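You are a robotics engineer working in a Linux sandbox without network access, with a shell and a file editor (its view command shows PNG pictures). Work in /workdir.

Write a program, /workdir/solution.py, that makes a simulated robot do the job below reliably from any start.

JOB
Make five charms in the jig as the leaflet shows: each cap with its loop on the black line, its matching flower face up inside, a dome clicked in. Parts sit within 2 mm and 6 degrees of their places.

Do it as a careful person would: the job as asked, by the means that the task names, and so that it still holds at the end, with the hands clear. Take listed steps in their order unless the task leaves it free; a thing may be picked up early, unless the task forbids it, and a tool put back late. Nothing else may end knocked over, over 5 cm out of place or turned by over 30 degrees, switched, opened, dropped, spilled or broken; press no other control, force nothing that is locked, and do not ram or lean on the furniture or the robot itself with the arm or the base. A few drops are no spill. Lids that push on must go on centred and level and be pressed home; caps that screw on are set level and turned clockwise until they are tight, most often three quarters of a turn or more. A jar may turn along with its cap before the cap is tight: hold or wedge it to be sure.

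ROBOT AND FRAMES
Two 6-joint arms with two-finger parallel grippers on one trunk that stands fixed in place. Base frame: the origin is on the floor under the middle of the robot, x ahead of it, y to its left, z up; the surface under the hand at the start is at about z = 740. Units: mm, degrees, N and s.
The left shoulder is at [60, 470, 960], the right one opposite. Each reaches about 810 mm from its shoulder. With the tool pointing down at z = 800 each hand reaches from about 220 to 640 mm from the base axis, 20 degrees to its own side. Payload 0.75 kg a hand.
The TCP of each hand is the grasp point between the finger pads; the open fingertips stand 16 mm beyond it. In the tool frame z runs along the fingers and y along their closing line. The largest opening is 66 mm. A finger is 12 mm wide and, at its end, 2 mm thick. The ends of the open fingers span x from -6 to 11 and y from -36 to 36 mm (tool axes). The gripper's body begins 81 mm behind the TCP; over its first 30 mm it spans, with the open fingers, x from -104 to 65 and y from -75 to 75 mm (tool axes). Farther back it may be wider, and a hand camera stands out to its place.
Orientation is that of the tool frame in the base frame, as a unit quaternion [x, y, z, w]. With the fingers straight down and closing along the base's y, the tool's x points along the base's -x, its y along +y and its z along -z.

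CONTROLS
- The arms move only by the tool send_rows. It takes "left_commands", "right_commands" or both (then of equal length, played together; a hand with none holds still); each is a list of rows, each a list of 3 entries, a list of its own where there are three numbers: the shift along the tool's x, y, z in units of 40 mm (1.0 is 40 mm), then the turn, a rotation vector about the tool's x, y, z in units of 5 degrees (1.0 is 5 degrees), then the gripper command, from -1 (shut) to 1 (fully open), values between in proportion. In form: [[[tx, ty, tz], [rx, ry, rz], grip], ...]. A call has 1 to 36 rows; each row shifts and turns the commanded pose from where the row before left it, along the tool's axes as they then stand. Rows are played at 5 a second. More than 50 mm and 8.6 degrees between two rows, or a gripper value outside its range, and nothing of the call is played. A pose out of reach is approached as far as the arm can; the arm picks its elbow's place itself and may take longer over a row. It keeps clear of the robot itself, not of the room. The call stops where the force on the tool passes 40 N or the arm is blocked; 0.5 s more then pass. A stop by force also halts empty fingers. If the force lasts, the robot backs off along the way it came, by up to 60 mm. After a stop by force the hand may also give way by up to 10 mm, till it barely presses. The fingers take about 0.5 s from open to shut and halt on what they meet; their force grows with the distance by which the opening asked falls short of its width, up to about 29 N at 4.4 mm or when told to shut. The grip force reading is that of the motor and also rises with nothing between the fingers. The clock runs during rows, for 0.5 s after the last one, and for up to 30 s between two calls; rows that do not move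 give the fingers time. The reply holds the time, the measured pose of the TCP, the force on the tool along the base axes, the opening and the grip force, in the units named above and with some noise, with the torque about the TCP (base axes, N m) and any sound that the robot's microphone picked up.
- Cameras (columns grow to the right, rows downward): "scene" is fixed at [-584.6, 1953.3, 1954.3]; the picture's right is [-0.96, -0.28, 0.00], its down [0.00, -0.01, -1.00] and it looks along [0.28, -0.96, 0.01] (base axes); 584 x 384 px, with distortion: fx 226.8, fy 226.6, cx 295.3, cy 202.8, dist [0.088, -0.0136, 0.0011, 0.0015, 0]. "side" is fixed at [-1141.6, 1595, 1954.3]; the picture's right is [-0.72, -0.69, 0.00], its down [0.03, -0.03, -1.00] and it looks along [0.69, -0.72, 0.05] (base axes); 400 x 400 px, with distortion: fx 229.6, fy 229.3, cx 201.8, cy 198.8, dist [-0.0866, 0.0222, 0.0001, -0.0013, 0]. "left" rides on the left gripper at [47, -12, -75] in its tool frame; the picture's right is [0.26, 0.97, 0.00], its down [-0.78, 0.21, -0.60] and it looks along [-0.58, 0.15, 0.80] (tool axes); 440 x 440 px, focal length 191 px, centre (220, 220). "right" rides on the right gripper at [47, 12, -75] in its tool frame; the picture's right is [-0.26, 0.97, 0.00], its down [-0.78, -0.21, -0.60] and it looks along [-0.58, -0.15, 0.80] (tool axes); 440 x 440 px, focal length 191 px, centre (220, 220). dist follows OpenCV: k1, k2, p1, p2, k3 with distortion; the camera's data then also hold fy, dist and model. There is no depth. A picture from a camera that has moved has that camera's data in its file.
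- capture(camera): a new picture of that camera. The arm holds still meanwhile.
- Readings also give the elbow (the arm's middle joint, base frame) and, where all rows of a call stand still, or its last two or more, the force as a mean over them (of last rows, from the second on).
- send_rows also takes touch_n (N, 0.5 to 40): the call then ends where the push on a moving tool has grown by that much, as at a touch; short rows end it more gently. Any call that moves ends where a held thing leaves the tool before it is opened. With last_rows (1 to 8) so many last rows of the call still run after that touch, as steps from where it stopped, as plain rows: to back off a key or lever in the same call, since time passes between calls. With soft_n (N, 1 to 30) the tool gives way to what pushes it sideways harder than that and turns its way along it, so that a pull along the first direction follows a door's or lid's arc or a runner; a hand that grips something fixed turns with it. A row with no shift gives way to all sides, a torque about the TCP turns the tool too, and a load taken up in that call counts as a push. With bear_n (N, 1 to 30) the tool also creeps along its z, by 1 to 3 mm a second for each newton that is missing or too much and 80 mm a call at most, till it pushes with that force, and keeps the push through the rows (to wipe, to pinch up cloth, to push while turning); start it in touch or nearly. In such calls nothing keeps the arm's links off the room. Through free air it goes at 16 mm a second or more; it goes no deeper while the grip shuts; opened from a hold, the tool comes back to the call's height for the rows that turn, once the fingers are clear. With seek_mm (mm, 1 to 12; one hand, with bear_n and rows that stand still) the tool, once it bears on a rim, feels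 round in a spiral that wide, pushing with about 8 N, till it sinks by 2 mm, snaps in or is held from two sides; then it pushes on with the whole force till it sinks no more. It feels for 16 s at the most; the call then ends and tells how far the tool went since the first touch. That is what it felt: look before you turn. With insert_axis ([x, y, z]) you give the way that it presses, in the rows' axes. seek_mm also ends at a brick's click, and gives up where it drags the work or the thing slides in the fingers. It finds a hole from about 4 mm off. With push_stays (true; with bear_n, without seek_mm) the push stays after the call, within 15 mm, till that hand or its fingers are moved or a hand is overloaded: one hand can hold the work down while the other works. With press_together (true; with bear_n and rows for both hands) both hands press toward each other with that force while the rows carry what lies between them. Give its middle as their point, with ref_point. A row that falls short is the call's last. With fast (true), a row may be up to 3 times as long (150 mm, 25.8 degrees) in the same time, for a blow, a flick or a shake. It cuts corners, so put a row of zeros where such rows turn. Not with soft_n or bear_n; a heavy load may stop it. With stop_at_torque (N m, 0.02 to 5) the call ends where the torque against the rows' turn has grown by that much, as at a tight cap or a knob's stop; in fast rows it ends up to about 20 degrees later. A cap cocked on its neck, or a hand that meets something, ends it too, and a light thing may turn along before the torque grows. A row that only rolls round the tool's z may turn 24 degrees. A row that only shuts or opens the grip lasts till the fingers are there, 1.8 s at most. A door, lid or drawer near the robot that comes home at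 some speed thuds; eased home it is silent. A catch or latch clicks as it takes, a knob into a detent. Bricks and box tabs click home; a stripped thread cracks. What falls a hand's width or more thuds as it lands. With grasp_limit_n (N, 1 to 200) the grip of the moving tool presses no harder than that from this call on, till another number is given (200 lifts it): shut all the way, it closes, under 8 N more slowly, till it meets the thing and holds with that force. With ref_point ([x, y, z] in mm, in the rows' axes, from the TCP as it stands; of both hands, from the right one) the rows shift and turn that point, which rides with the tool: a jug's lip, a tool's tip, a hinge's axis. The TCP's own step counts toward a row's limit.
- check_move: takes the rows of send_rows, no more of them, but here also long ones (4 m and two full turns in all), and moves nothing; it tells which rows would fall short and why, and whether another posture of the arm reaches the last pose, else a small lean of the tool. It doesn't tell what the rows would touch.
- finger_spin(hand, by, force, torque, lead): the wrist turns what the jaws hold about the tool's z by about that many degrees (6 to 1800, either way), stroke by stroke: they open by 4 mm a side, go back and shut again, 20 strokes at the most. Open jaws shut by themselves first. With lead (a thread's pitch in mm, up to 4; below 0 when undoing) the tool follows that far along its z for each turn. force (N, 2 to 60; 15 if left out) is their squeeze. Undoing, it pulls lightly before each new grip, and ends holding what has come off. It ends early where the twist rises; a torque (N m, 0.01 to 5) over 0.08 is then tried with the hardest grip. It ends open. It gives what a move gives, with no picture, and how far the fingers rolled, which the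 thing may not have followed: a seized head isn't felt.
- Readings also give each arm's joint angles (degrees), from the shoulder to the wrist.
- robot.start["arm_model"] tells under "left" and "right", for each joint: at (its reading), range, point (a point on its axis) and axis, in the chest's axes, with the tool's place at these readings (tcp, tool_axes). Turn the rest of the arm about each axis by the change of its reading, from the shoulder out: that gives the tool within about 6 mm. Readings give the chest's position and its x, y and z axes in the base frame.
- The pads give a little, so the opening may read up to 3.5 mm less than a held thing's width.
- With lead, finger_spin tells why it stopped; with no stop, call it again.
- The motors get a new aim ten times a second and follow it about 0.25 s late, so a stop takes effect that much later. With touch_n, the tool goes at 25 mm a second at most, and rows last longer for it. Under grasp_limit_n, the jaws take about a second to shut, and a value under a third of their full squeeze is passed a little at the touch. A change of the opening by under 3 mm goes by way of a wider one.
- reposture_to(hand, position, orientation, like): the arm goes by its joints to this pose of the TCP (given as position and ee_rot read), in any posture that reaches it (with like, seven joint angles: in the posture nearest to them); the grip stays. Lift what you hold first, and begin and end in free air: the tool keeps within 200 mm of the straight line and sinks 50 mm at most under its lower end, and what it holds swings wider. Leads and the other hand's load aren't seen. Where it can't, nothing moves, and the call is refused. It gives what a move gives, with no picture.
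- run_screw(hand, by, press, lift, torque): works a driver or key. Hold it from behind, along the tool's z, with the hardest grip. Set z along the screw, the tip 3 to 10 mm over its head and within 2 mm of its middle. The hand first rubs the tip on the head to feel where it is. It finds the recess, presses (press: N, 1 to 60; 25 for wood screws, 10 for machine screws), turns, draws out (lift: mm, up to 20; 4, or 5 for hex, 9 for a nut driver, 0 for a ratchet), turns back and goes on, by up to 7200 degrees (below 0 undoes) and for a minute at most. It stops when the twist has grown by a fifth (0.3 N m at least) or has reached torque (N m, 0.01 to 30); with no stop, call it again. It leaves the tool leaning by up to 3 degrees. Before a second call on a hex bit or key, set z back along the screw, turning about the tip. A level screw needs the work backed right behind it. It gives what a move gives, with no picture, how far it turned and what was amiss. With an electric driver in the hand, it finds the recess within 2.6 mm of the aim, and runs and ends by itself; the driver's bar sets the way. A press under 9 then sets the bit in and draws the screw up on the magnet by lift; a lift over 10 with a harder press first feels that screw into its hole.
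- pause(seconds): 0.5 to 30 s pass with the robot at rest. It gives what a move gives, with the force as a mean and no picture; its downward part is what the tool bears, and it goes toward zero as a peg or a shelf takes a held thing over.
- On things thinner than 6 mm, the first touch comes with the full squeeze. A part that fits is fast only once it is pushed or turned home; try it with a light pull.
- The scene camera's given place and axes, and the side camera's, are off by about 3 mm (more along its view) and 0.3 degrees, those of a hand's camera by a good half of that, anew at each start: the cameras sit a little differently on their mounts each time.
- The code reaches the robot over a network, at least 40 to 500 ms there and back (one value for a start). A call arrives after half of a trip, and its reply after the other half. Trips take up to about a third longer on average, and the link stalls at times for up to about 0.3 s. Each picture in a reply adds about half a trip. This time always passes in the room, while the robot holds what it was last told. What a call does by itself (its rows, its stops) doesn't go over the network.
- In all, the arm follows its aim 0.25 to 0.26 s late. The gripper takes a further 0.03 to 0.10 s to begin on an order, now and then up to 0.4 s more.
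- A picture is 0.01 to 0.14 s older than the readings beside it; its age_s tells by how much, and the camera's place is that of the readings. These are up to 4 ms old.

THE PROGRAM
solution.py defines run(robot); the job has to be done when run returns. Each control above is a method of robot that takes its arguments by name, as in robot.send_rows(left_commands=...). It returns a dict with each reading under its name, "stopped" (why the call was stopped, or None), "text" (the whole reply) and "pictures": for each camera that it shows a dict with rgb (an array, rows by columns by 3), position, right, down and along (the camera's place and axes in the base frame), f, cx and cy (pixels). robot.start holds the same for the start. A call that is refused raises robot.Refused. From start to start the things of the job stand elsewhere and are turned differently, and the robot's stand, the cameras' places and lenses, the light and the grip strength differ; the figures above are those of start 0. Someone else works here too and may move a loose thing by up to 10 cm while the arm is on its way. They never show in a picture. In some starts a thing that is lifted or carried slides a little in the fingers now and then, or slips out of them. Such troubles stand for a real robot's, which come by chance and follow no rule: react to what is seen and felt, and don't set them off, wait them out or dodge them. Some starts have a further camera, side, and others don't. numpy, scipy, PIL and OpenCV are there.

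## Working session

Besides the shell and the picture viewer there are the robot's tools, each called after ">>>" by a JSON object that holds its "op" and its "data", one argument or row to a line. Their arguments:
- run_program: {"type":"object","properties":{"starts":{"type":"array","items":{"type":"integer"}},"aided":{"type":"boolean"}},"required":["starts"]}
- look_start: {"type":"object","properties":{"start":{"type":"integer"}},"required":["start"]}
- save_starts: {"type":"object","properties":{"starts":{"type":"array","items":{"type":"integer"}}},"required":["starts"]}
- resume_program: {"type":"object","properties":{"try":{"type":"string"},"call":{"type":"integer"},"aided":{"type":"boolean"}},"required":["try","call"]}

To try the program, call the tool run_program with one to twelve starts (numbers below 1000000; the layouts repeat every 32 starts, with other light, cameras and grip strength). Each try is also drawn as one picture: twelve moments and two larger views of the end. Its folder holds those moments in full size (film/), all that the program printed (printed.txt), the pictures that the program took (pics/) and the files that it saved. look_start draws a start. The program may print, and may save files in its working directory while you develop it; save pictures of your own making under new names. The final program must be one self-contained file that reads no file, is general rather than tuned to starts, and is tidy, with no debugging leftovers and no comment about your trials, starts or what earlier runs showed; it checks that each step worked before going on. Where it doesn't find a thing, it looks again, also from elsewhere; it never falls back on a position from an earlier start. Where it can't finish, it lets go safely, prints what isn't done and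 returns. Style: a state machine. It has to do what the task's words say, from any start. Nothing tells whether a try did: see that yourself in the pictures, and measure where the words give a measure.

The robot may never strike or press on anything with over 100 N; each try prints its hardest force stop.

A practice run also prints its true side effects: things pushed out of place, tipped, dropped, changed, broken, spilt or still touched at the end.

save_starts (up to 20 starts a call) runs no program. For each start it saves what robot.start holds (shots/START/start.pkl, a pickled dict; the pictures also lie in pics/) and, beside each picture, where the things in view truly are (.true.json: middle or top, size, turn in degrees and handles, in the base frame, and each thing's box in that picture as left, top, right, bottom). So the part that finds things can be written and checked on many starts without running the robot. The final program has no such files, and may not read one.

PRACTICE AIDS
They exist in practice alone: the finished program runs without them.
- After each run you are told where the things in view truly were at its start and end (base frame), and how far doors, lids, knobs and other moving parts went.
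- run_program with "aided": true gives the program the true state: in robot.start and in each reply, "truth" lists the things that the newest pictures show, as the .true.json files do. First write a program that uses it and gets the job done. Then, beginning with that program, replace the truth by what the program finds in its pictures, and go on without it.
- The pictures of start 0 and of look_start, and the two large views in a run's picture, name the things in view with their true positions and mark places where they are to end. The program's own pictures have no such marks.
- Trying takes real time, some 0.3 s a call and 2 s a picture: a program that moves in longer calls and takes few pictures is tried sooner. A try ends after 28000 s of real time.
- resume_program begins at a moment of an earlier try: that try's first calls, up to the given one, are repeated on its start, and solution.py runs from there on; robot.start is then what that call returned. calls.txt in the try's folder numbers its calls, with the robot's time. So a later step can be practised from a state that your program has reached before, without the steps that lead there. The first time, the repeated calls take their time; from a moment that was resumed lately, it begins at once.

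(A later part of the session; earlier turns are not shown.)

>>> {"op": "run_program", "data": {
  "starts": [160,163,167,170,172,175,178,181,184,187],
  "aided": true
}}

```text
start 160: the program ran to its end; ended at 155 s after 94 calls; force stops 0; side effects: none; picture: runs/022_start160/film.png
truly, at the start (base frame, mm): charm jig middle [405.0, 74.0, 759.0], turned 180.0 degrees; red charm cap middle [538.0, 182.0, 760.0], turned -55.0 degrees; red flower disc middle [580.0, -85.0, 758.0], turned 90.0 degrees; yellow charm cap middle [468.0, 164.0, 760.0], turned -110.0 degrees; yellow flower disc middle [580.0, 95.0, 758.0], turned 160.0 degrees; blue charm cap middle [537.0, 247.0, 760.0], turned -140.0 degrees; blue flower disc middle [580.0, -145.0, 758.0], turned -130.0 degrees; green charm cap middle [468.0, 290.0, 760.0], turned -75.0 degrees; green flower disc middle [580.0, -25.0, 758.0], turned -60.0 degrees; purple charm cap middle [467.0, 230.0, 760.0], turned -30.0 degrees; charms project board middle [540.0, -25.0, 748.0], turned -90.0 degrees; charm leaflet middle [781.0, -40.0, 873.0], turned -92.0 degrees
truly, at the end (base frame, mm): charm jig middle [405.0, 74.0, 759.0], turned 180.0 degrees; red charm cap middle [508.0, 68.0, 775.0], turned -180.0 degrees; red flower disc middle [571.0, -72.0, 755.0], turned 88.0 degrees; yellow flower disc middle [580.0, 95.0, 758.0], turned 160.0 degrees; blue flower disc middle [580.0, -145.0, 758.0], turned -130.0 degrees; green flower disc middle [580.0, -25.0, 758.0], turned -60.0 degrees; purple flower disc middle [580.0, 35.0, 758.0], turned 10.0 degrees; charms project board middle [540.0, -25.0, 748.0], turned -90.0 degrees; charm leaflet middle [781.0, -40.0, 873.0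], turned -92.0 degrees; teal t-shirt middle [559.0, -528.0, 776.0], its own corners (two of the hem, then the upper outer ends) [[555.0, -449.0, 745.0], [563.0, -521.0, 745.0], [461.0, -577.0, 745.0], [636.0, -473.0, 745.0]], the middle of its top edge [536.0, -612.0, 749.0], 20% lying open; shirt basket middle [550.0, -525.0, 765.0], turned -180.0 degrees
[150] Red flower: DROP [577. -65. 770.].
[155] Traceback (most recent call last):
  File "solution.py", line 1999, in run
    try: _run0(robot)
         ~~~~~^^^^^^^
  File "solution.py", line 1945, in run
    Job(robot).run()
    ~~~~~~~~~~~~~~^^
  File "solution.py", line 1296, in run
    state = getattr(self, state.name.lower())()
  File "solution.py", line 1979, in g
    TAG[0]=name;note('>',name,COLOURS[j.pocket],j.kind.name);r=f(j)
                                                               ~^^^
  File "solution.py", line 1668, in search
    if lost_at is not None and (part := self.search_round(lost_at, 0 if self.kind is DOME else 65)):
                                        ~~~~~~~~~~~~~~~~~^^^^^^^^^^^^^^^^^^^^^^^^^^^^^^^^^^^^^^^^^
  File "solution.py", line 1702, in search_round
    part = self.stray(view, point)
  File "solution.py", line 1468, in stray
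    low, high = self.surfaces_at(point)
                ~~~~~~~~~~~~~~~~^^^^^^^
  File "solution.py", line 1425, in surfaces_at
    return planes, [on_jig] * (jig_distance(self.jig, point) < 100)
                   ~~~~~~~~~^~~~~~~~~~~~~~~~~~~~~~~~~~~~~~~~~~~~~~~
TypeError: can't multiply sequence by non-int of type 'numpy.bool'

sim 155.3 real 241 cpu 10 calls 60 looks 34

start 163: the program ran to its end; ended at 121 s after 62 calls; force stops 0; side effects: none; picture: runs/022_start163/film.png
truly, at the start (base frame, mm): charm jig middle [404.0, -129.0, 759.0], turned 50.0 degrees; red charm cap middle [538.0, 82.0, 760.0], turned -55.0 degrees; yellow charm cap middle [468.0, 64.0, 760.0], turned -110.0 degrees; yellow flower disc middle [580.0, -5.0, 758.0], turned 160.0 degrees; blue charm cap middle [537.0, 147.0, 760.0], turned -140.0 degrees; blue flower disc middle [580.0, -245.0, 758.0], turned -130.0 degrees; green charm cap middle [468.0, 190.0, 760.0], turned -75.0 degrees; purple charm cap middle [467.0, 130.0, 760.0], turned -30.0 degrees; glass dome middle [465.0, -315.0, 761.0], turned 90.0 degrees; glass dome middle [465.0, -377.0, 761.0], turned 90.0 degrees; charms project board middle [540.0, -125.0, 748.0], turned -90.0 degrees; teal t-shirt middle [559.0, -628.0, 776.0], its own corners (two of the hem, then the upper outer ends) [[555.0, -549.0, 745.0], [563.0, -621.0, 745.0], [461.0, -677.0, 745.0], [636.0, -573.0, 745.0]], the middle of its top edge [536.0, -712.0, 749.0], 20% lying open
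truly, at the end (base frame, mm): charm jig middle [404.0, -129.0, 759.0], turned 50.0 degrees; red charm cap middle [377.0, -76.0, 743.0], turned -56.0 degrees; red flower disc middle [580.0, -185.0, 758.0], turned 90.0 degrees; yellow charm cap middle [468.0, 64.0, 760.0], turned -110.0 degrees; yellow flower disc middle [580.0, -5.0, 758.0], turned 160.0 degrees; blue charm cap middle [537.0, 147.0, 760.0], turned -140.0 degrees; green charm cap middle [468.0, 190.0, 760.0], turned -75.0 degrees; green flower disc middle [580.0, -125.0, 758.0], turned -60.0 degrees; purple charm cap middle [467.0, 130.0, 760.0], turned -30.0 degrees; purple flower disc middle [580.0, -65.0, 758.0], turned 10.0 degrees; charms project board middle [540.0, -125.0, 748.0], turned -90.0 degrees; charm leaflet middle [808.0, -179.0, 873.0], turned -85.0 degrees
[110] Red cap: DROP [378. -82. 801.].
[121] Traceback (most recent call last):
  File "solution.py", line 1999, in run
    try: _run0(robot)
         ~~~~~^^^^^^^
  File "solution.py", line 1945, in run
    Job(robot).run()
    ~~~~~~~~~~~~~~^^
  File "solution.py", line 1296, in run
    state = getattr(self, state.name.lower())()
  File "solution.py", line 1979, in g
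    TAG[0]=name;note('>',name,COLOURS[j.pocket],j.kind.name);r=f(j)
                                                               ~^^^
  File "solution.py", line 1668, in search
    if lost_at is not None and (part := self.search_round(lost_at, 0 if self.kind is DOME else 65)):
                                        ~~~~~~~~~~~~~~~~~^^^^^^^^^^^^^^^^^^^^^^^^^^^^^^^^^^^^^^^^^
  File "solution.py", line 1702, in search_round
    part = self.stray(view, point)
  File "solution.py", line 1468, in stray
    low, high = self.surfaces_at(point)
                ~~~~~~~~~~~~~~~~^^^^^^^
  File "solution.py", line 1425, in surfaces_at
    return planes, [on_jig] * (jig_distance(self.jig, point) < 100)
                   ~~~~~~~~~^~~~~~~~~~~~~~~~~~~~~~~~~~~~~~~~~~~~~~~
TypeError: can't multiply sequence by non-int of type 'numpy.bool'

sim 120.6 real 165 cpu 6 calls 39 looks 23

start 167: the program ran to its end; ended at 222 s after 118 calls; force stops 0; side effects: none; picture: runs/022_start167/film.png
truly, at the start (base frame, mm): charm jig middle [446.0, 35.0, 759.0], turned -175.0 degrees; red charm cap middle [588.0, 182.0, 760.0], turned -55.0 degrees; red flower disc middle [630.0, -85.0, 758.0], turned 90.0 degrees; yellow charm cap middle [518.0, 164.0, 760.0], turned -110.0 degrees; yellow flower disc middle [630.0, 95.0, 758.0], turned 160.0 degrees; blue charm cap middle [587.0, 247.0, 760.0], turned -140.0 degrees; blue flower disc middle [630.0, -145.0, 758.0], turned -130.0 degrees; green charm cap middle [518.0, 290.0, 760.0], turned -75.0 degrees; green flower disc middle [630.0, -25.0, 758.0], turned -60.0 degrees; purple charm cap middle [517.0, 230.0, 760.0], turned -30.0 degrees; purple flower disc middle [630.0, 35.0, 758.0], turned 10.0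 degrees; charms project board middle [590.0, -25.0, 748.0], turned -90.0 degrees
truly, at the end (base frame, mm): charm jig middle [446.0, 35.0, 759.0], turned -175.0 degrees; red charm cap middle [550.0, 38.0, 774.0], turned -175.0 degrees; red flower disc middle [560.0, 18.0, 778.0], turned 91.0 degrees; yellow charm cap middle [518.0, 164.0, 760.0], turned -110.0 degrees; yellow flower disc middle [630.0, 95.0, 758.0], turned 160.0 degrees; blue flower disc middle [630.0, -145.0, 758.0], turned -130.0 degrees; green flower disc middle [630.0, -25.0, 758.0], turned -60.0 degrees; purple charm cap middle [517.0, 230.0, 760.0], turned -30.0 degrees; purple flower disc middle [630.0, 35.0, 758.0], turned 10.0 degrees; charms project board middle [590.0, -25.0, 748.0], turned -90.0 degrees; charm leaflet middle [846.0, -79.0, 873.0], turned -96.0 degrees; teal t-shirt middle [609.0, -528.0, 776.0], its own corners (two of the hem, then the upper outer ends) [[605.0, -449.0, 745.0], [613.0, -521.0, 745.0], [511.0, -577.0, 745.0], [686.0, -473.0, 745.0]], the middle of its top edge [586.0, -612.0, 749.0], 20% lying open; shirt basket middle [600.0, -525.0, 765.0], turned -180.0 degrees
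[207] Red flower: DROP [560.  17. 792.].
[221] Traceback (most recent call last):
  File "solution.py", line 1999, in run
    try: _run0(robot)
         ~~~~~^^^^^^^
  File "solution.py", line 1945, in run
    Job(robot).run()
    ~~~~~~~~~~~~~~^^
  File "solution.py", line 1296, in run
    state = getattr(self, state.name.lower())()
  File "solution.py", line 1979, in g
    TAG[0]=name;note('>',name,COLOURS[j.pocket],j.kind.name);r=f(j)
                                                               ~^^^
  File "solution.py", line 1668, in search
    if lost_at is not None and (part := self.search_round(lost_at, 0 if self.kind is DOME else 65)):
                                        ~~~~~~~~~~~~~~~~~^^^^^^^^^^^^^^^^^^^^^^^^^^^^^^^^^^^^^^^^^
  File "solution.py", line 1702, in search_round
    part = self.stray(view, point)
  File "solution.py", line 1468, in stray
    low, high = self.surfaces_at(point)
                ~~~~~~~~~~~~~~~~^^^^^^^
  File "solution.py", line 1425, in surfaces_at
    return planes, [on_jig] * (jig_distance(self.jig, point) < 100)
                   ~~~~~~~~~^~~~~~~~~~~~~~~~~~~~~~~~~~~~~~~~~~~~~~~
TypeError: can't multiply sequence by non-int of type 'numpy.bool'

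sim 221.3 real 339 cpu 10 calls 79 looks 39

start 170: the program ran to its end; ended at 134 s after 81 calls; force stops 0; side effects: none; picture: runs/022_start170/film.png
truly, at the start (base frame, mm): charm jig middle [410.0, -20.0, 759.0], turned -131.0 degrees; red charm cap middle [538.0, 182.0, 760.0], turned -55.0 degrees; yellow charm cap middle [468.0, 164.0, 760.0], turned -110.0 degrees; yellow flower disc middle [580.0, 95.0, 758.0], turned 160.0 degrees; blue charm cap middle [537.0, 248.0, 760.0], turned -140.0 degrees; blue flower disc middle [580.0, -145.0, 758.0], turned -130.0 degrees; green flower disc middle [580.0, -25.0, 758.0], turned -60.0 degrees; purple charm cap middle [467.0, 230.0, 760.0], turned -30.0 degrees; purple flower disc middle [580.0, 35.0, 758.0], turned 10.0 degrees; glass dome middle [465.0, -215.0, 761.0], turned 90.0 degrees; charms project board middle [540.0, -25.0, 748.0], turned -90.0 degrees
truly, at the end (base frame, mm): charm jig middle [410.0, -19.0, 759.0], turned -131.0 degrees; red charm cap middle [481.0, 55.0, 774.0], turned -131.0 degrees; red flower disc middle [570.0, -74.0, 755.0], turned 84.0 degrees; yellow charm cap middle [468.0, 164.0, 760.0], turned -110.0 degrees; yellow flower disc middle [580.0, 95.0, 758.0], turned 160.0 degrees; blue flower disc middle [580.0, -145.0, 758.0], turned -130.0 degrees; green flower disc middle [580.0, -25.0, 758.0], turned -60.0 degrees; purple flower disc middle [580.0, 35.0, 758.0], turned 10.0 degrees; glass dome middle [535.0, -230.0, 761.0], turned 90.0 degrees; charms project board middle [540.0, -25.0, 748.0], turned -90.0 degrees; charm leaflet middle [789.0, 46.0, 873.0], turned -86.0 degrees; teal t-shirt middle [560.0, -528.0, 776.0],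 its own corners (two of the hem, then the upper outer ends) [[555.0, -449.0, 745.0], [563.0, -521.0, 745.0], [461.0, -577.0, 745.0], [636.0, -473.0, 745.0]], the middle of its top edge [536.0, -612.0, 749.0], 20% lying open; shirt basket middle [550.0, -524.0, 765.0], turned -180.0 degrees
[129] Red flower: DROP [576. -79. 784.].
[134] Traceback (most recent call last):
  File "solution.py", line 1999, in run
    try: _run0(robot)
         ~~~~~^^^^^^^
  File "solution.py", line 1945, in run
    Job(robot).run()
    ~~~~~~~~~~~~~~^^
  File "solution.py", line 1296, in run
    state = getattr(self, state.name.lower())()
  File "solution.py", line 1979, in g
    TAG[0]=name;note('>',name,COLOURS[j.pocket],j.kind.name);r=f(j)
                                                               ~^^^
  File "solution.py", line 1668, in search
    if lost_at is not None and (part := self.search_round(lost_at, 0 if self.kind is DOME else 65)):
                                        ~~~~~~~~~~~~~~~~~^^^^^^^^^^^^^^^^^^^^^^^^^^^^^^^^^^^^^^^^^
  File "solution.py", line 1702, in search_round
    part = self.stray(view, point)
  File "solution.py", line 1468, in stray
    low, high = self.surfaces_at(point)
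                ~~~~~~~~~~~~~~~~^^^^^^^
  File "solution.py", line 1425, in surfaces_at
    return planes, [on_jig] * (jig_distance(self.jig, point) < 100)
                   ~~~~~~~~~^~~~~~~~~~~~~~~~~~~~~~~~~~~~~~~~~~~~~~~
TypeError: can't multiply sequence by non-int of type 'numpy.bool'

sim 133.6 real 211 cpu 7 calls 52 looks 29

start 172: the program ran to its end; ended at 379 s after 218 calls; force stops 0; side effects: none; picture: runs/022_start172/film.png
truly, at the start (base frame, mm): charm jig middle [415.0, -80.0, 757.0], turned 152.0 degrees; red flower disc middle [630.0, -85.0, 758.0], turned 90.0 degrees; blue flower disc middle [630.0, -145.0, 758.0], turned -130.0 degrees; green flower disc middle [630.0, -25.0, 758.0], turned -60.0 degrees; charms project board middle [590.0, -25.0, 748.0], turned -90.0 degrees
truly, at the end (base frame, mm): charm jig middle [415.0, -80.0, 757.0], turned 152.0 degrees; red charm cap middle [504.0, -133.0, 772.0], turned 153.0 degrees; red flower disc middle [505.0, -130.0, 771.0], turned 165.0 degrees; yellow charm cap middle [459.0, -109.0, 769.0], turned 152.0 degrees; yellow flower disc middle [630.0, 95.0, 758.0], turned 160.0 degrees; blue charm cap middle [405.0, -62.0, 771.0], turned -141.0 degrees; green charm cap middle [518.0, 290.0, 760.0], turned -75.0 degrees; green flower disc middle [630.0, -25.0, 758.0], turned -60.0 degrees; purple charm cap middle [517.0, 230.0, 760.0], turned -30.0 degrees; purple flower disc middle [630.0, 35.0, 758.0], turned 10.0 degrees; glass dome middle [506.0, -130.0, 776.0], turned 92.0 degrees; glass dome middle [585.0, -230.0, 761.0], turned 90.0 degrees; charms project board middle [590.0, -25.0, 748.0], turned -90.0 degrees; charm leaflet middle [855.0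, -130.0, 873.0], turned -87.0 degrees
[355] Blue cap: DROP [406. -60. 790.].
[375] Blue cap: it isn't in its pocket.
[378] Traceback (most recent call last):
  File "solution.py", line 1999, in run
    try: _run0(robot)
         ~~~~~^^^^^^^
  File "solution.py", line 1945, in run
    Job(robot).run()
    ~~~~~~~~~~~~~~^^
  File "solution.py", line 1296, in run
    state = getattr(self, state.name.lower())()
  File "solution.py", line 1979, in g
    TAG[0]=name;note('>',name,COLOURS[j.pocket],j.kind.name);r=f(j)
                                                               ~^^^
  File "solution.py", line 1668, in search
    if lost_at is not None and (part := self.search_round(lost_at, 0 if self.kind is DOME else 65)):
                                        ~~~~~~~~~~~~~~~~~^^^^^^^^^^^^^^^^^^^^^^^^^^^^^^^^^^^^^^^^^
  File "solution.py", line 1702, in search_round
    part = self.stray(view, point)
  File "solution.py", line 1468, in stray
    low, high = self.surfaces_at(point)
                ~~~~~~~~~~~~~~~~^^^^^^^
  File "solution.py", line 1425, in surfaces_at
    return planes, [on_jig] * (jig_distance(self.jig, point) < 100)
                   ~~~~~~~~~^~~~~~~~~~~~~~~~~~~~~~~~~~~~~~~~~~~~~~~
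TypeError: can't multiply sequence by non-int of type 'numpy.bool'

sim 378.3 real 537 cpu 10 calls 165 looks 53

start 175: the program ran to its end; ended at 174 s after 102 calls; force stops 0; side effects: none; picture: runs/022_start175/film.png
truly, at the start (base frame, mm): charm jig middle [422.0, -86.0, 758.0], turned 31.0 degrees; red charm cap middle [588.0, 132.0, 760.0], turned -55.0 degrees; yellow charm cap middle [518.0, 114.0, 760.0], turned -110.0 degrees; yellow flower disc middle [630.0, 45.0, 758.0], turned 160.0 degrees; blue charm cap middle [587.0, 197.0, 760.0], turned -140.0 degrees; blue flower disc middle [630.0, -195.0, 758.0], turned -130.0 degrees; green charm cap middle [518.0, 240.0, 760.0], turned -75.0 degrees; purple charm cap middle [517.0, 180.0, 760.0], turned -30.0 degrees; purple flower disc middle [630.0, -15.0, 758.0], turned 10.0 degrees; charms project board middle [590.0, -75.0, 748.0], turned -90.0 degrees; teal t-shirt middle [609.0, -578.0, 776.0], its own corners (two of the hem, then the upper outer ends) [[605.0, -499.0, 745.0], [613.0, -571.0, 745.0], [511.0, -627.0, 745.0], [686.0, -523.0, 745.0]], the middle of its top edge [586.0, -662.0, 749.0], 20% lying open; shirt basket middle [600.0, -575.0, 765.0], turned -180.0 degrees
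truly, at the end (base frame, mm): charm jig middle [422.0, -86.0, 758.0], turned 31.0 degrees; red charm cap middle [329.0, -135.0, 763.0], turned 31.0 degrees; red flower disc middle [612.0, -136.0, 754.0], turned 85.0 degrees; yellow charm cap middle [518.0, 114.0, 760.0], turned -110.0 degrees; yellow flower disc middle [630.0, 45.0, 758.0], turned 160.0 degrees; blue charm cap middle [587.0, 197.0, 760.0], turned -140.0 degrees; blue flower disc middle [630.0, -195.0, 758.0], turned -130.0 degrees; green flower disc middle [630.0, -75.0, 758.0], turned -60.0 degrees; purple charm cap middle [517.0, 180.0, 760.0], turned -30.0 degrees; purple flower disc middle [630.0, -15.0, 758.0], turned 10.0 degrees; charms project board middle [590.0, -75.0, 748.0], turned -90.0 degrees; charm leaflet middle [838.0, -145.0, 873.0], turned -91.0 degrees; teal t-shirt middle [609.0, -578.0, 776.0], its own corners (two of the hem, then the upper outer ends) [[605.0, -499.0, 745.0], [613.0, -571.0, 745.0], [511.0, -627.0, 745.0], [686.0, -523.0, 745.0]], the middle of its top edge [586.0, -662.0, 749.0], 20% lying open; shirt basket middle [600.0, -575.0, 765.0], turned -180.0 degrees
[170] Red flower: DROP [ 611. -139.  772.].
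[174] Traceback (most recent call last):
  File "solution.py", line 1999, in run
    try: _run0(robot)
         ~~~~~^^^^^^^
  File "solution.py", line 1945, in run
    Job(robot).run()
    ~~~~~~~~~~~~~~^^
  File "solution.py", line 1296, in run
    state = getattr(self, state.name.lower())()
  File "solution.py", line 1979, in g
    TAG[0]=name;note('>',name,COLOURS[j.pocket],j.kind.name);r=f(j)
                                                               ~^^^
  File "solution.py", line 1668, in search
    if lost_at is not None and (part := self.search_round(lost_at, 0 if self.kind is DOME else 65)):
                                        ~~~~~~~~~~~~~~~~~^^^^^^^^^^^^^^^^^^^^^^^^^^^^^^^^^^^^^^^^^
  File "solution.py", line 1702, in search_round
    part = self.stray(view, point)
  File "solution.py", line 1468, in stray
    low, high = self.surfaces_at(point)
                ~~~~~~~~~~~~~~~~^^^^^^^
  File "solution.py", line 1425, in surfaces_at
    return planes, [on_jig] * (jig_distance(self.jig, point) < 100)
                   ~~~~~~~~~^~~~~~~~~~~~~~~~~~~~~~~~~~~~~~~~~~~~~~~
TypeError: can't multiply sequence by non-int of type 'numpy.bool'

sim 174.1 real 274 cpu 8 calls 70 looks 32

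start 178: the program ran to its end; ended at 180 s after 98 calls; force stops 0; side effects: none; picture: runs/022_start178/film.png
truly, at the start (base frame, mm): charm jig middle [418.0, -179.0, 756.0], turned -78.0 degrees; red charm cap middle [588.0, 182.0, 760.0], turned -55.0 degrees; red flower disc middle [630.0, -85.0, 758.0], turned 90.0 degrees; yellow charm cap middle [518.0, 164.0, 760.0], turned -110.0 degrees; yellow flower disc middle [630.0, 95.0, 758.0], turned 160.0 degrees; blue charm cap middle [587.0, 248.0, 760.0], turned -140.0 degrees; blue flower disc middle [630.0, -145.0, 758.0], turned -130.0 degrees; green charm cap middle [518.0, 290.0, 760.0], turned -75.0 degrees; green flower disc middle [630.0, -25.0, 758.0], turned -60.0 degrees; purple charm cap middle [517.0, 230.0, 760.0], turned -30.0 degrees; purple flower disc middle [630.0, 35.0, 758.0], turned 10.0 degrees
truly, at the end (base frame, mm): charm jig middle [418.0, -179.0, 756.0], turned -78.0 degrees; red charm cap middle [400.0, -76.0, 765.0], turned -78.0 degrees; red flower disc middle [550.0, -85.0, 750.0], turned 85.0 degrees; yellow flower disc middle [630.0, 95.0, 758.0], turned 160.0 degrees; blue flower disc middle [630.0, -145.0, 758.0], turned -130.0 degrees; green flower disc middle [630.0, -25.0, 758.0], turned -60.0 degrees; purple flower disc middle [630.0, 35.0, 758.0], turned 10.0 degrees; glass dome middle [515.0, -215.0, 761.0], turned 90.0 degrees; glass dome middle [585.0, -230.0, 761.0], turned 90.0 degrees; glass dome middle [585.0, -300.0, 761.0], turned 90.0 degrees; charms project board middle [590.0, -25.0, 748.0], turned -90.0 degrees; charm leaflet middle [854.0, -24.0, 873.0], turned -83.0 degrees; shirt basket middle [600.0, -524.0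, 765.0], turned -180.0 degrees; teal t-shirt middle [610.0, -528.0, 776.0], its own corners (two of the hem, then the upper outer ends) [[605.0, -449.0, 745.0], [613.0, -521.0, 745.0], [511.0, -577.0, 745.0], [686.0, -473.0, 745.0]], the middle of its top edge [586.0, -612.0, 749.0], 20% lying open
[175] Red flower: DROP [548. -86. 793.].
[180] Traceback (most recent call last):
  File "solution.py", line 1999, in run
    try: _run0(robot)
         ~~~~~^^^^^^^
  File "solution.py", line 1945, in run
    Job(robot).run()
    ~~~~~~~~~~~~~~^^
  File "solution.py", line 1296, in run
    state = getattr(self, state.name.lower())()
  File "solution.py", line 1979, in g
    TAG[0]=name;note('>',name,COLOURS[j.pocket],j.kind.name);r=f(j)
                                                               ~^^^
  File "solution.py", line 1668, in search
    if lost_at is not None and (part := self.search_round(lost_at, 0 if self.kind is DOME else 65)):
                                        ~~~~~~~~~~~~~~~~~^^^^^^^^^^^^^^^^^^^^^^^^^^^^^^^^^^^^^^^^^
  File "solution.py", line 1702, in search_round
    part = self.stray(view, point)
  File "solution.py", line 1468, in stray
    low, high = self.surfaces_at(point)
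                ~~~~~~~~~~~~~~~~^^^^^^^
  File "solution.py", line 1425, in surfaces_at
    return planes, [on_jig] * (jig_distance(self.jig, point) < 100)
                   ~~~~~~~~~^~~~~~~~~~~~~~~~~~~~~~~~~~~~~~~~~~~~~~~
TypeError: can't multiply sequence by non-int of type 'numpy.bool'

sim 179.8 real 264 cpu 10 calls 64 looks 34

start 181: the program ran to its end; ended at 107 s after 63 calls; force stops 0; side effects: none; picture: runs/022_start181/film.png
truly, at the start (base frame, mm): charm jig middle [372.0, -16.0, 757.0], turned -52.0 degrees; red charm cap middle [538.0, 182.0, 760.0], turned -55.0 degrees; red flower disc middle [580.0, -85.0, 758.0], turned 90.0 degrees; yellow charm cap middle [468.0, 164.0, 760.0], turned -110.0 degrees; yellow flower disc middle [580.0, 95.0, 758.0], turned 160.0 degrees; blue charm cap middle [537.0, 247.0, 760.0], turned -140.0 degrees; blue flower disc middle [580.0, -145.0, 758.0], turned -130.0 degrees; green flower disc middle [580.0, -25.0, 758.0], turned -60.0 degrees; purple charm cap middle [467.0, 230.0, 760.0], turned -30.0 degrees; purple flower disc middle [580.0, 35.0, 758.0], turned 10.0 degrees; charms project board middle [540.0, -25.0, 748.0], turned -90.0 degrees
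truly, at the end (base frame, mm): charm jig middle [372.0, -16.0, 757.0], turned -52.0 degrees; red charm cap middle [517.0, 156.0, 752.0], turned -55.0 degrees; red flower disc middle [580.0, -85.0, 758.0], turned 90.0 degrees; yellow charm cap middle [482.0, 158.0, 756.0], turned -98.0 degrees; yellow flower disc middle [580.0, 95.0, 758.0], turned 160.0 degrees; blue charm cap middle [537.0, 247.0, 760.0], turned -140.0 degrees; blue flower disc middle [580.0, -145.0, 758.0], turned -130.0 degrees; green charm cap middle [468.0, 290.0, 760.0], turned -75.0 degrees; green flower disc middle [580.0, -25.0, 758.0], turned -60.0 degrees; purple charm cap middle [467.0, 230.0, 760.0], turned -30.0 degrees; purple flower disc middle [580.0, 35.0, 758.0], turned 10.0 degrees; glass dome middle [465.0, -339.0, 761.0], turned 90.0 degrees; charms project board middle [540.0, -25.0, 748.0], turned -90.0 degrees; charm leaflet middle [783.0, 33.0, 873.0], turned -90.0 degrees; teal t-shirt middle [559.0, -528.0, 776.0], its own corners (two of the hem, then the upper outer ends) [[555.0, -449.0, 745.0], [563.0, -521.0, 745.0], [461.0, -577.0, 745.0], [636.0, -473.0, 745.0]], the middle of its top edge [536.0, -612.0, 749.0], 20% lying open; shirt basket middle [550.0, -525.0, 765.0], turned -180.0 degrees
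[101] Red cap: the left arm was stopped in row 7 (left hand): the held thing left the tool; the commanded pose is now the measured one.
[107] Traceback (most recent call last):
  File "solution.py", line 1999, in run
    try: _run0(robot)
         ~~~~~^^^^^^^
  File "solution.py", line 1945, in run
    Job(robot).run()
    ~~~~~~~~~~~~~~^^
  File "solution.py", line 1296, in run
    state = getattr(self, state.name.lower())()
  File "solution.py", line 1979, in g
    TAG[0]=name;note('>',name,COLOURS[j.pocket],j.kind.name);r=f(j)
                                                               ~^^^
  File "solution.py", line 1668, in search
    if lost_at is not None and (part := self.search_round(lost_at, 0 if self.kind is DOME else 65)):
                                        ~~~~~~~~~~~~~~~~~^^^^^^^^^^^^^^^^^^^^^^^^^^^^^^^^^^^^^^^^^
  File "solution.py", line 1702, in search_round
    part = self.stray(view, point)
  File "solution.py", line 1468, in stray
    low, high = self.surfaces_at(point)
                ~~~~~~~~~~~~~~~~^^^^^^^
  File "solution.py", line 1425, in surfaces_at
    return planes, [on_jig] * (jig_distance(self.jig, point) < 100)
                   ~~~~~~~~~^~~~~~~~~~~~~~~~~~~~~~~~~~~~~~~~~~~~~~~
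TypeError: can't multiply sequence by non-int of type 'numpy.bool'

sim 107.3 real 154 cpu 8 calls 39 looks 24

start 184: the program ran to its end; ended at 297 s after 178 calls; force stops 0; side effects: none; picture: runs/022_start184/film.png
truly, at the start (base frame, mm): charm jig middle [441.0, -68.0, 758.0], turned 155.0 degrees; red charm cap middle [588.0, 132.0, 760.0], turned -55.0 degrees; yellow charm cap middle [518.0, 114.0, 760.0], turned -110.0 degrees; yellow flower disc middle [630.0, 45.0, 758.0], turned 160.0 degrees; blue charm cap middle [587.0, 197.0, 760.0], turned -140.0 degrees; blue flower disc middle [630.0, -195.0, 758.0], turned -130.0 degrees; green charm cap middle [518.0, 240.0, 760.0], turned -75.0 degrees; purple charm cap middle [517.0, 180.0, 760.0], turned -30.0 degrees; purple flower disc middle [630.0, -15.0, 758.0], turned 10.0 degrees; glass dome middle [515.0, -265.0, 761.0], turned 90.0 degrees; glass dome middle [515.0, -327.0, 761.0], turned 90.0 degrees; glass dome middle [515.0, -389.0, 761.0], turned 90.0 degrees; charms project board middle [590.0, -75.0, 748.0], turned -90.0 degrees; teal t-shirt middle [609.0, -578.0, 776.0], its own corners (two of the hem, then the upper outer ends) [[605.0, -499.0, 745.0], [613.0, -571.0, 745.0], [511.0, -627.0, 745.0], [686.0, -523.0, 745.0]], the middle of its top edge [586.0, -662.0, 749.0], 20% lying open; shirt basket middle [600.0, -575.0, 765.0], turned -180.0 degrees
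truly, at the end (base frame, mm): charm jig middle [441.0, -68.0, 758.0], turned 155.0 degrees; red charm cap middle [532.0, -118.0, 773.0], turned 154.0 degrees; red flower disc middle [533.0, -116.0, 773.0], turned 121.0 degrees; yellow charm cap middle [510.0, 71.0, 752.0], turned -110.0 degrees; yellow flower disc middle [630.0, 45.0, 758.0], turned 160.0 degrees; blue charm cap middle [587.0, 197.0, 760.0], turned -140.0 degrees; blue flower disc middle [630.0, -195.0, 758.0], turned -130.0 degrees; green charm cap middle [518.0, 240.0, 760.0], turned -75.0 degrees; green flower disc middle [630.0, -75.0, 758.0], turned -60.0 degrees; purple charm cap middle [517.0, 180.0, 760.0], turned -30.0 degrees; purple flower disc middle [630.0, -15.0, 758.0], turned 10.0 degrees; charms project board middle [590.0, -75.0, 748.0], turned -90.0 degrees; charm leaflet middle [830.0, -94.0, 873.0], turned -88.0 degrees; teal t-shirt middle [609.0, -578.0, 776.0], its own corners (two of the hem, then the upper outer ends) [[605.0, -499.0, 745.0], [613.0, -571.0, 745.0], [511.0, -627.0, 745.0], [686.0, -523.0, 745.0]], the middle of its top edge [586.0, -662.0, 749.0], 20% lying open; shirt basket middle [600.0, -575.0, 765.0], turned -180.0 degrees
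[211] Red dome: DROP [ 533. -118.  801.].
[233] Red dome: it hasn't clicked.
[291] Yellow cap: DROP [513.  73. 798.].
[297] Traceback (most recent call last):
  File "solution.py", line 1999, in run
    try: _run0(robot)
         ~~~~~^^^^^^^
  File "solution.py", line 1945, in run
    Job(robot).run()
    ~~~~~~~~~~~~~~^^
  File "solution.py", line 1296, in run
    state = getattr(self, state.name.lower())()
  File "solution.py", line 1979, in g
    TAG[0]=name;note('>',name,COLOURS[j.pocket],j.kind.name);r=f(j)
                                                               ~^^^
  File "solution.py", line 1668, in search
    if lost_at is not None and (part := self.search_round(lost_at, 0 if self.kind is DOME else 65)):
                                        ~~~~~~~~~~~~~~~~~^^^^^^^^^^^^^^^^^^^^^^^^^^^^^^^^^^^^^^^^^
  File "solution.py", line 1702, in search_round
    part = self.stray(view, point)
  File "solution.py", line 1468, in stray
    low, high = self.surfaces_at(point)
                ~~~~~~~~~~~~~~~~^^^^^^^
  File "solution.py", line 1425, in surfaces_at
    return planes, [on_jig] * (jig_distance(self.jig, point) < 100)
                   ~~~~~~~~~^~~~~~~~~~~~~~~~~~~~~~~~~~~~~~~~~~~~~~~
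TypeError: can't multiply sequence by non-int of type 'numpy.bool'

sim 297.2 real 455 cpu 13 calls 130 looks 48

start 187: the program ran to its end; ended at 382 s after 216 calls; force stops 0; side effects: none; picture: runs/022_start187/film.png
truly, at the start (base frame, mm): charm jig middle [418.0, -115.0, 756.0], turned -98.0 degrees; red charm cap middle [588.0, 132.0, 760.0], turned -55.0 degrees; yellow charm cap middle [518.0, 114.0, 760.0], turned -110.0 degrees; yellow flower disc middle [630.0, 45.0, 758.0], turned 160.0 degrees; blue charm cap middle [587.0, 197.0, 760.0], turned -140.0 degrees; green flower disc middle [630.0, -75.0, 758.0], turned -60.0 degrees; purple charm cap middle [517.0, 180.0, 760.0], turned -30.0 degrees; purple flower disc middle [630.0, -15.0, 758.0], turned 10.0 degrees; charms project board middle [590.0, -75.0, 748.0], turned -90.0 degrees; teal t-shirt middle [609.0, -578.0, 776.0], its own corners (two of the hem, then the upper outer ends) [[605.0, -499.0, 745.0], [613.0, -571.0, 745.0], [511.0, -627.0, 745.0], [686.0, -523.0, 745.0]], the middle of its top edge [586.0, -662.0, 749.0], 20% lying open; shirt basket middle [600.0, -575.0, 765.0], turned -180.0 degrees
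truly, at the end (base frame, mm): charm jig middle [418.0, -115.0, 756.0], turned -98.0 degrees; yellow flower disc middle [630.0, 45.0, 758.0], turned 160.0 degrees; blue flower disc middle [630.0, -195.0, 758.0], turned -130.0 degrees; green charm cap middle [522.0, 219.0, 756.0], turned -80.0 degrees; green flower disc middle [630.0, -75.0, 758.0], turned -60.0 degrees; purple charm cap middle [517.0, 180.0, 760.0], turned -30.0 degrees; purple flower disc middle [630.0, -15.0, 758.0], turned 10.0 degrees; charms project board middle [590.0, -75.0, 748.0], turned -90.0 degrees; teal t-shirt middle [609.0, -578.0, 776.0], its own corners (two of the hem, then the upper outer ends) [[605.0, -499.0, 745.0], [613.0, -571.0, 745.0], [511.0, -627.0, 745.0], [686.0, -523.0, 745.0]], the middle of its top edge [586.0, -662.0, 749.0], 20% lying open; shirt basket middle [600.0, -575.0, 765.0], turned -180.0 degrees
[377] Green cap: DROP [523. 223. 786.].
[382] Traceback (most recent call last):
  File "solution.py", line 1999, in run
    try: _run0(robot)
         ~~~~~^^^^^^^
  File "solution.py", line 1945, in run
    Job(robot).run()
    ~~~~~~~~~~~~~~^^
  File "solution.py", line 1296, in run
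    state = getattr(self, state.name.lower())()
  File "solution.py", line 1979, in g
    TAG[0]=name;note('>',name,COLOURS[j.pocket],j.kind.name);r=f(j)
                                                               ~^^^
  File "solution.py", line 1668, in search
    if lost_at is not None and (part := self.search_round(lost_at, 0 if self.kind is DOME else 65)):
                                        ~~~~~~~~~~~~~~~~~^^^^^^^^^^^^^^^^^^^^^^^^^^^^^^^^^^^^^^^^^
  File "solution.py", line 1702, in search_round
    part = self.stray(view, point)
  File "solution.py", line 1468, in stray
    low, high = self.surfaces_at(point)
                ~~~~~~~~~~~~~~~~^^^^^^^
  File "solution.py", line 1425, in surfaces_at
    return planes, [on_jig] * (jig_distance(self.jig, point) < 100)
                   ~~~~~~~~~^~~~~~~~~~~~~~~~~~~~~~~~~~~~~~~~~~~~~~~
TypeError: can't multiply sequence by non-int of type 'numpy.bool'

sim 381.9 real 583 cpu 23 calls 148 looks 68
```

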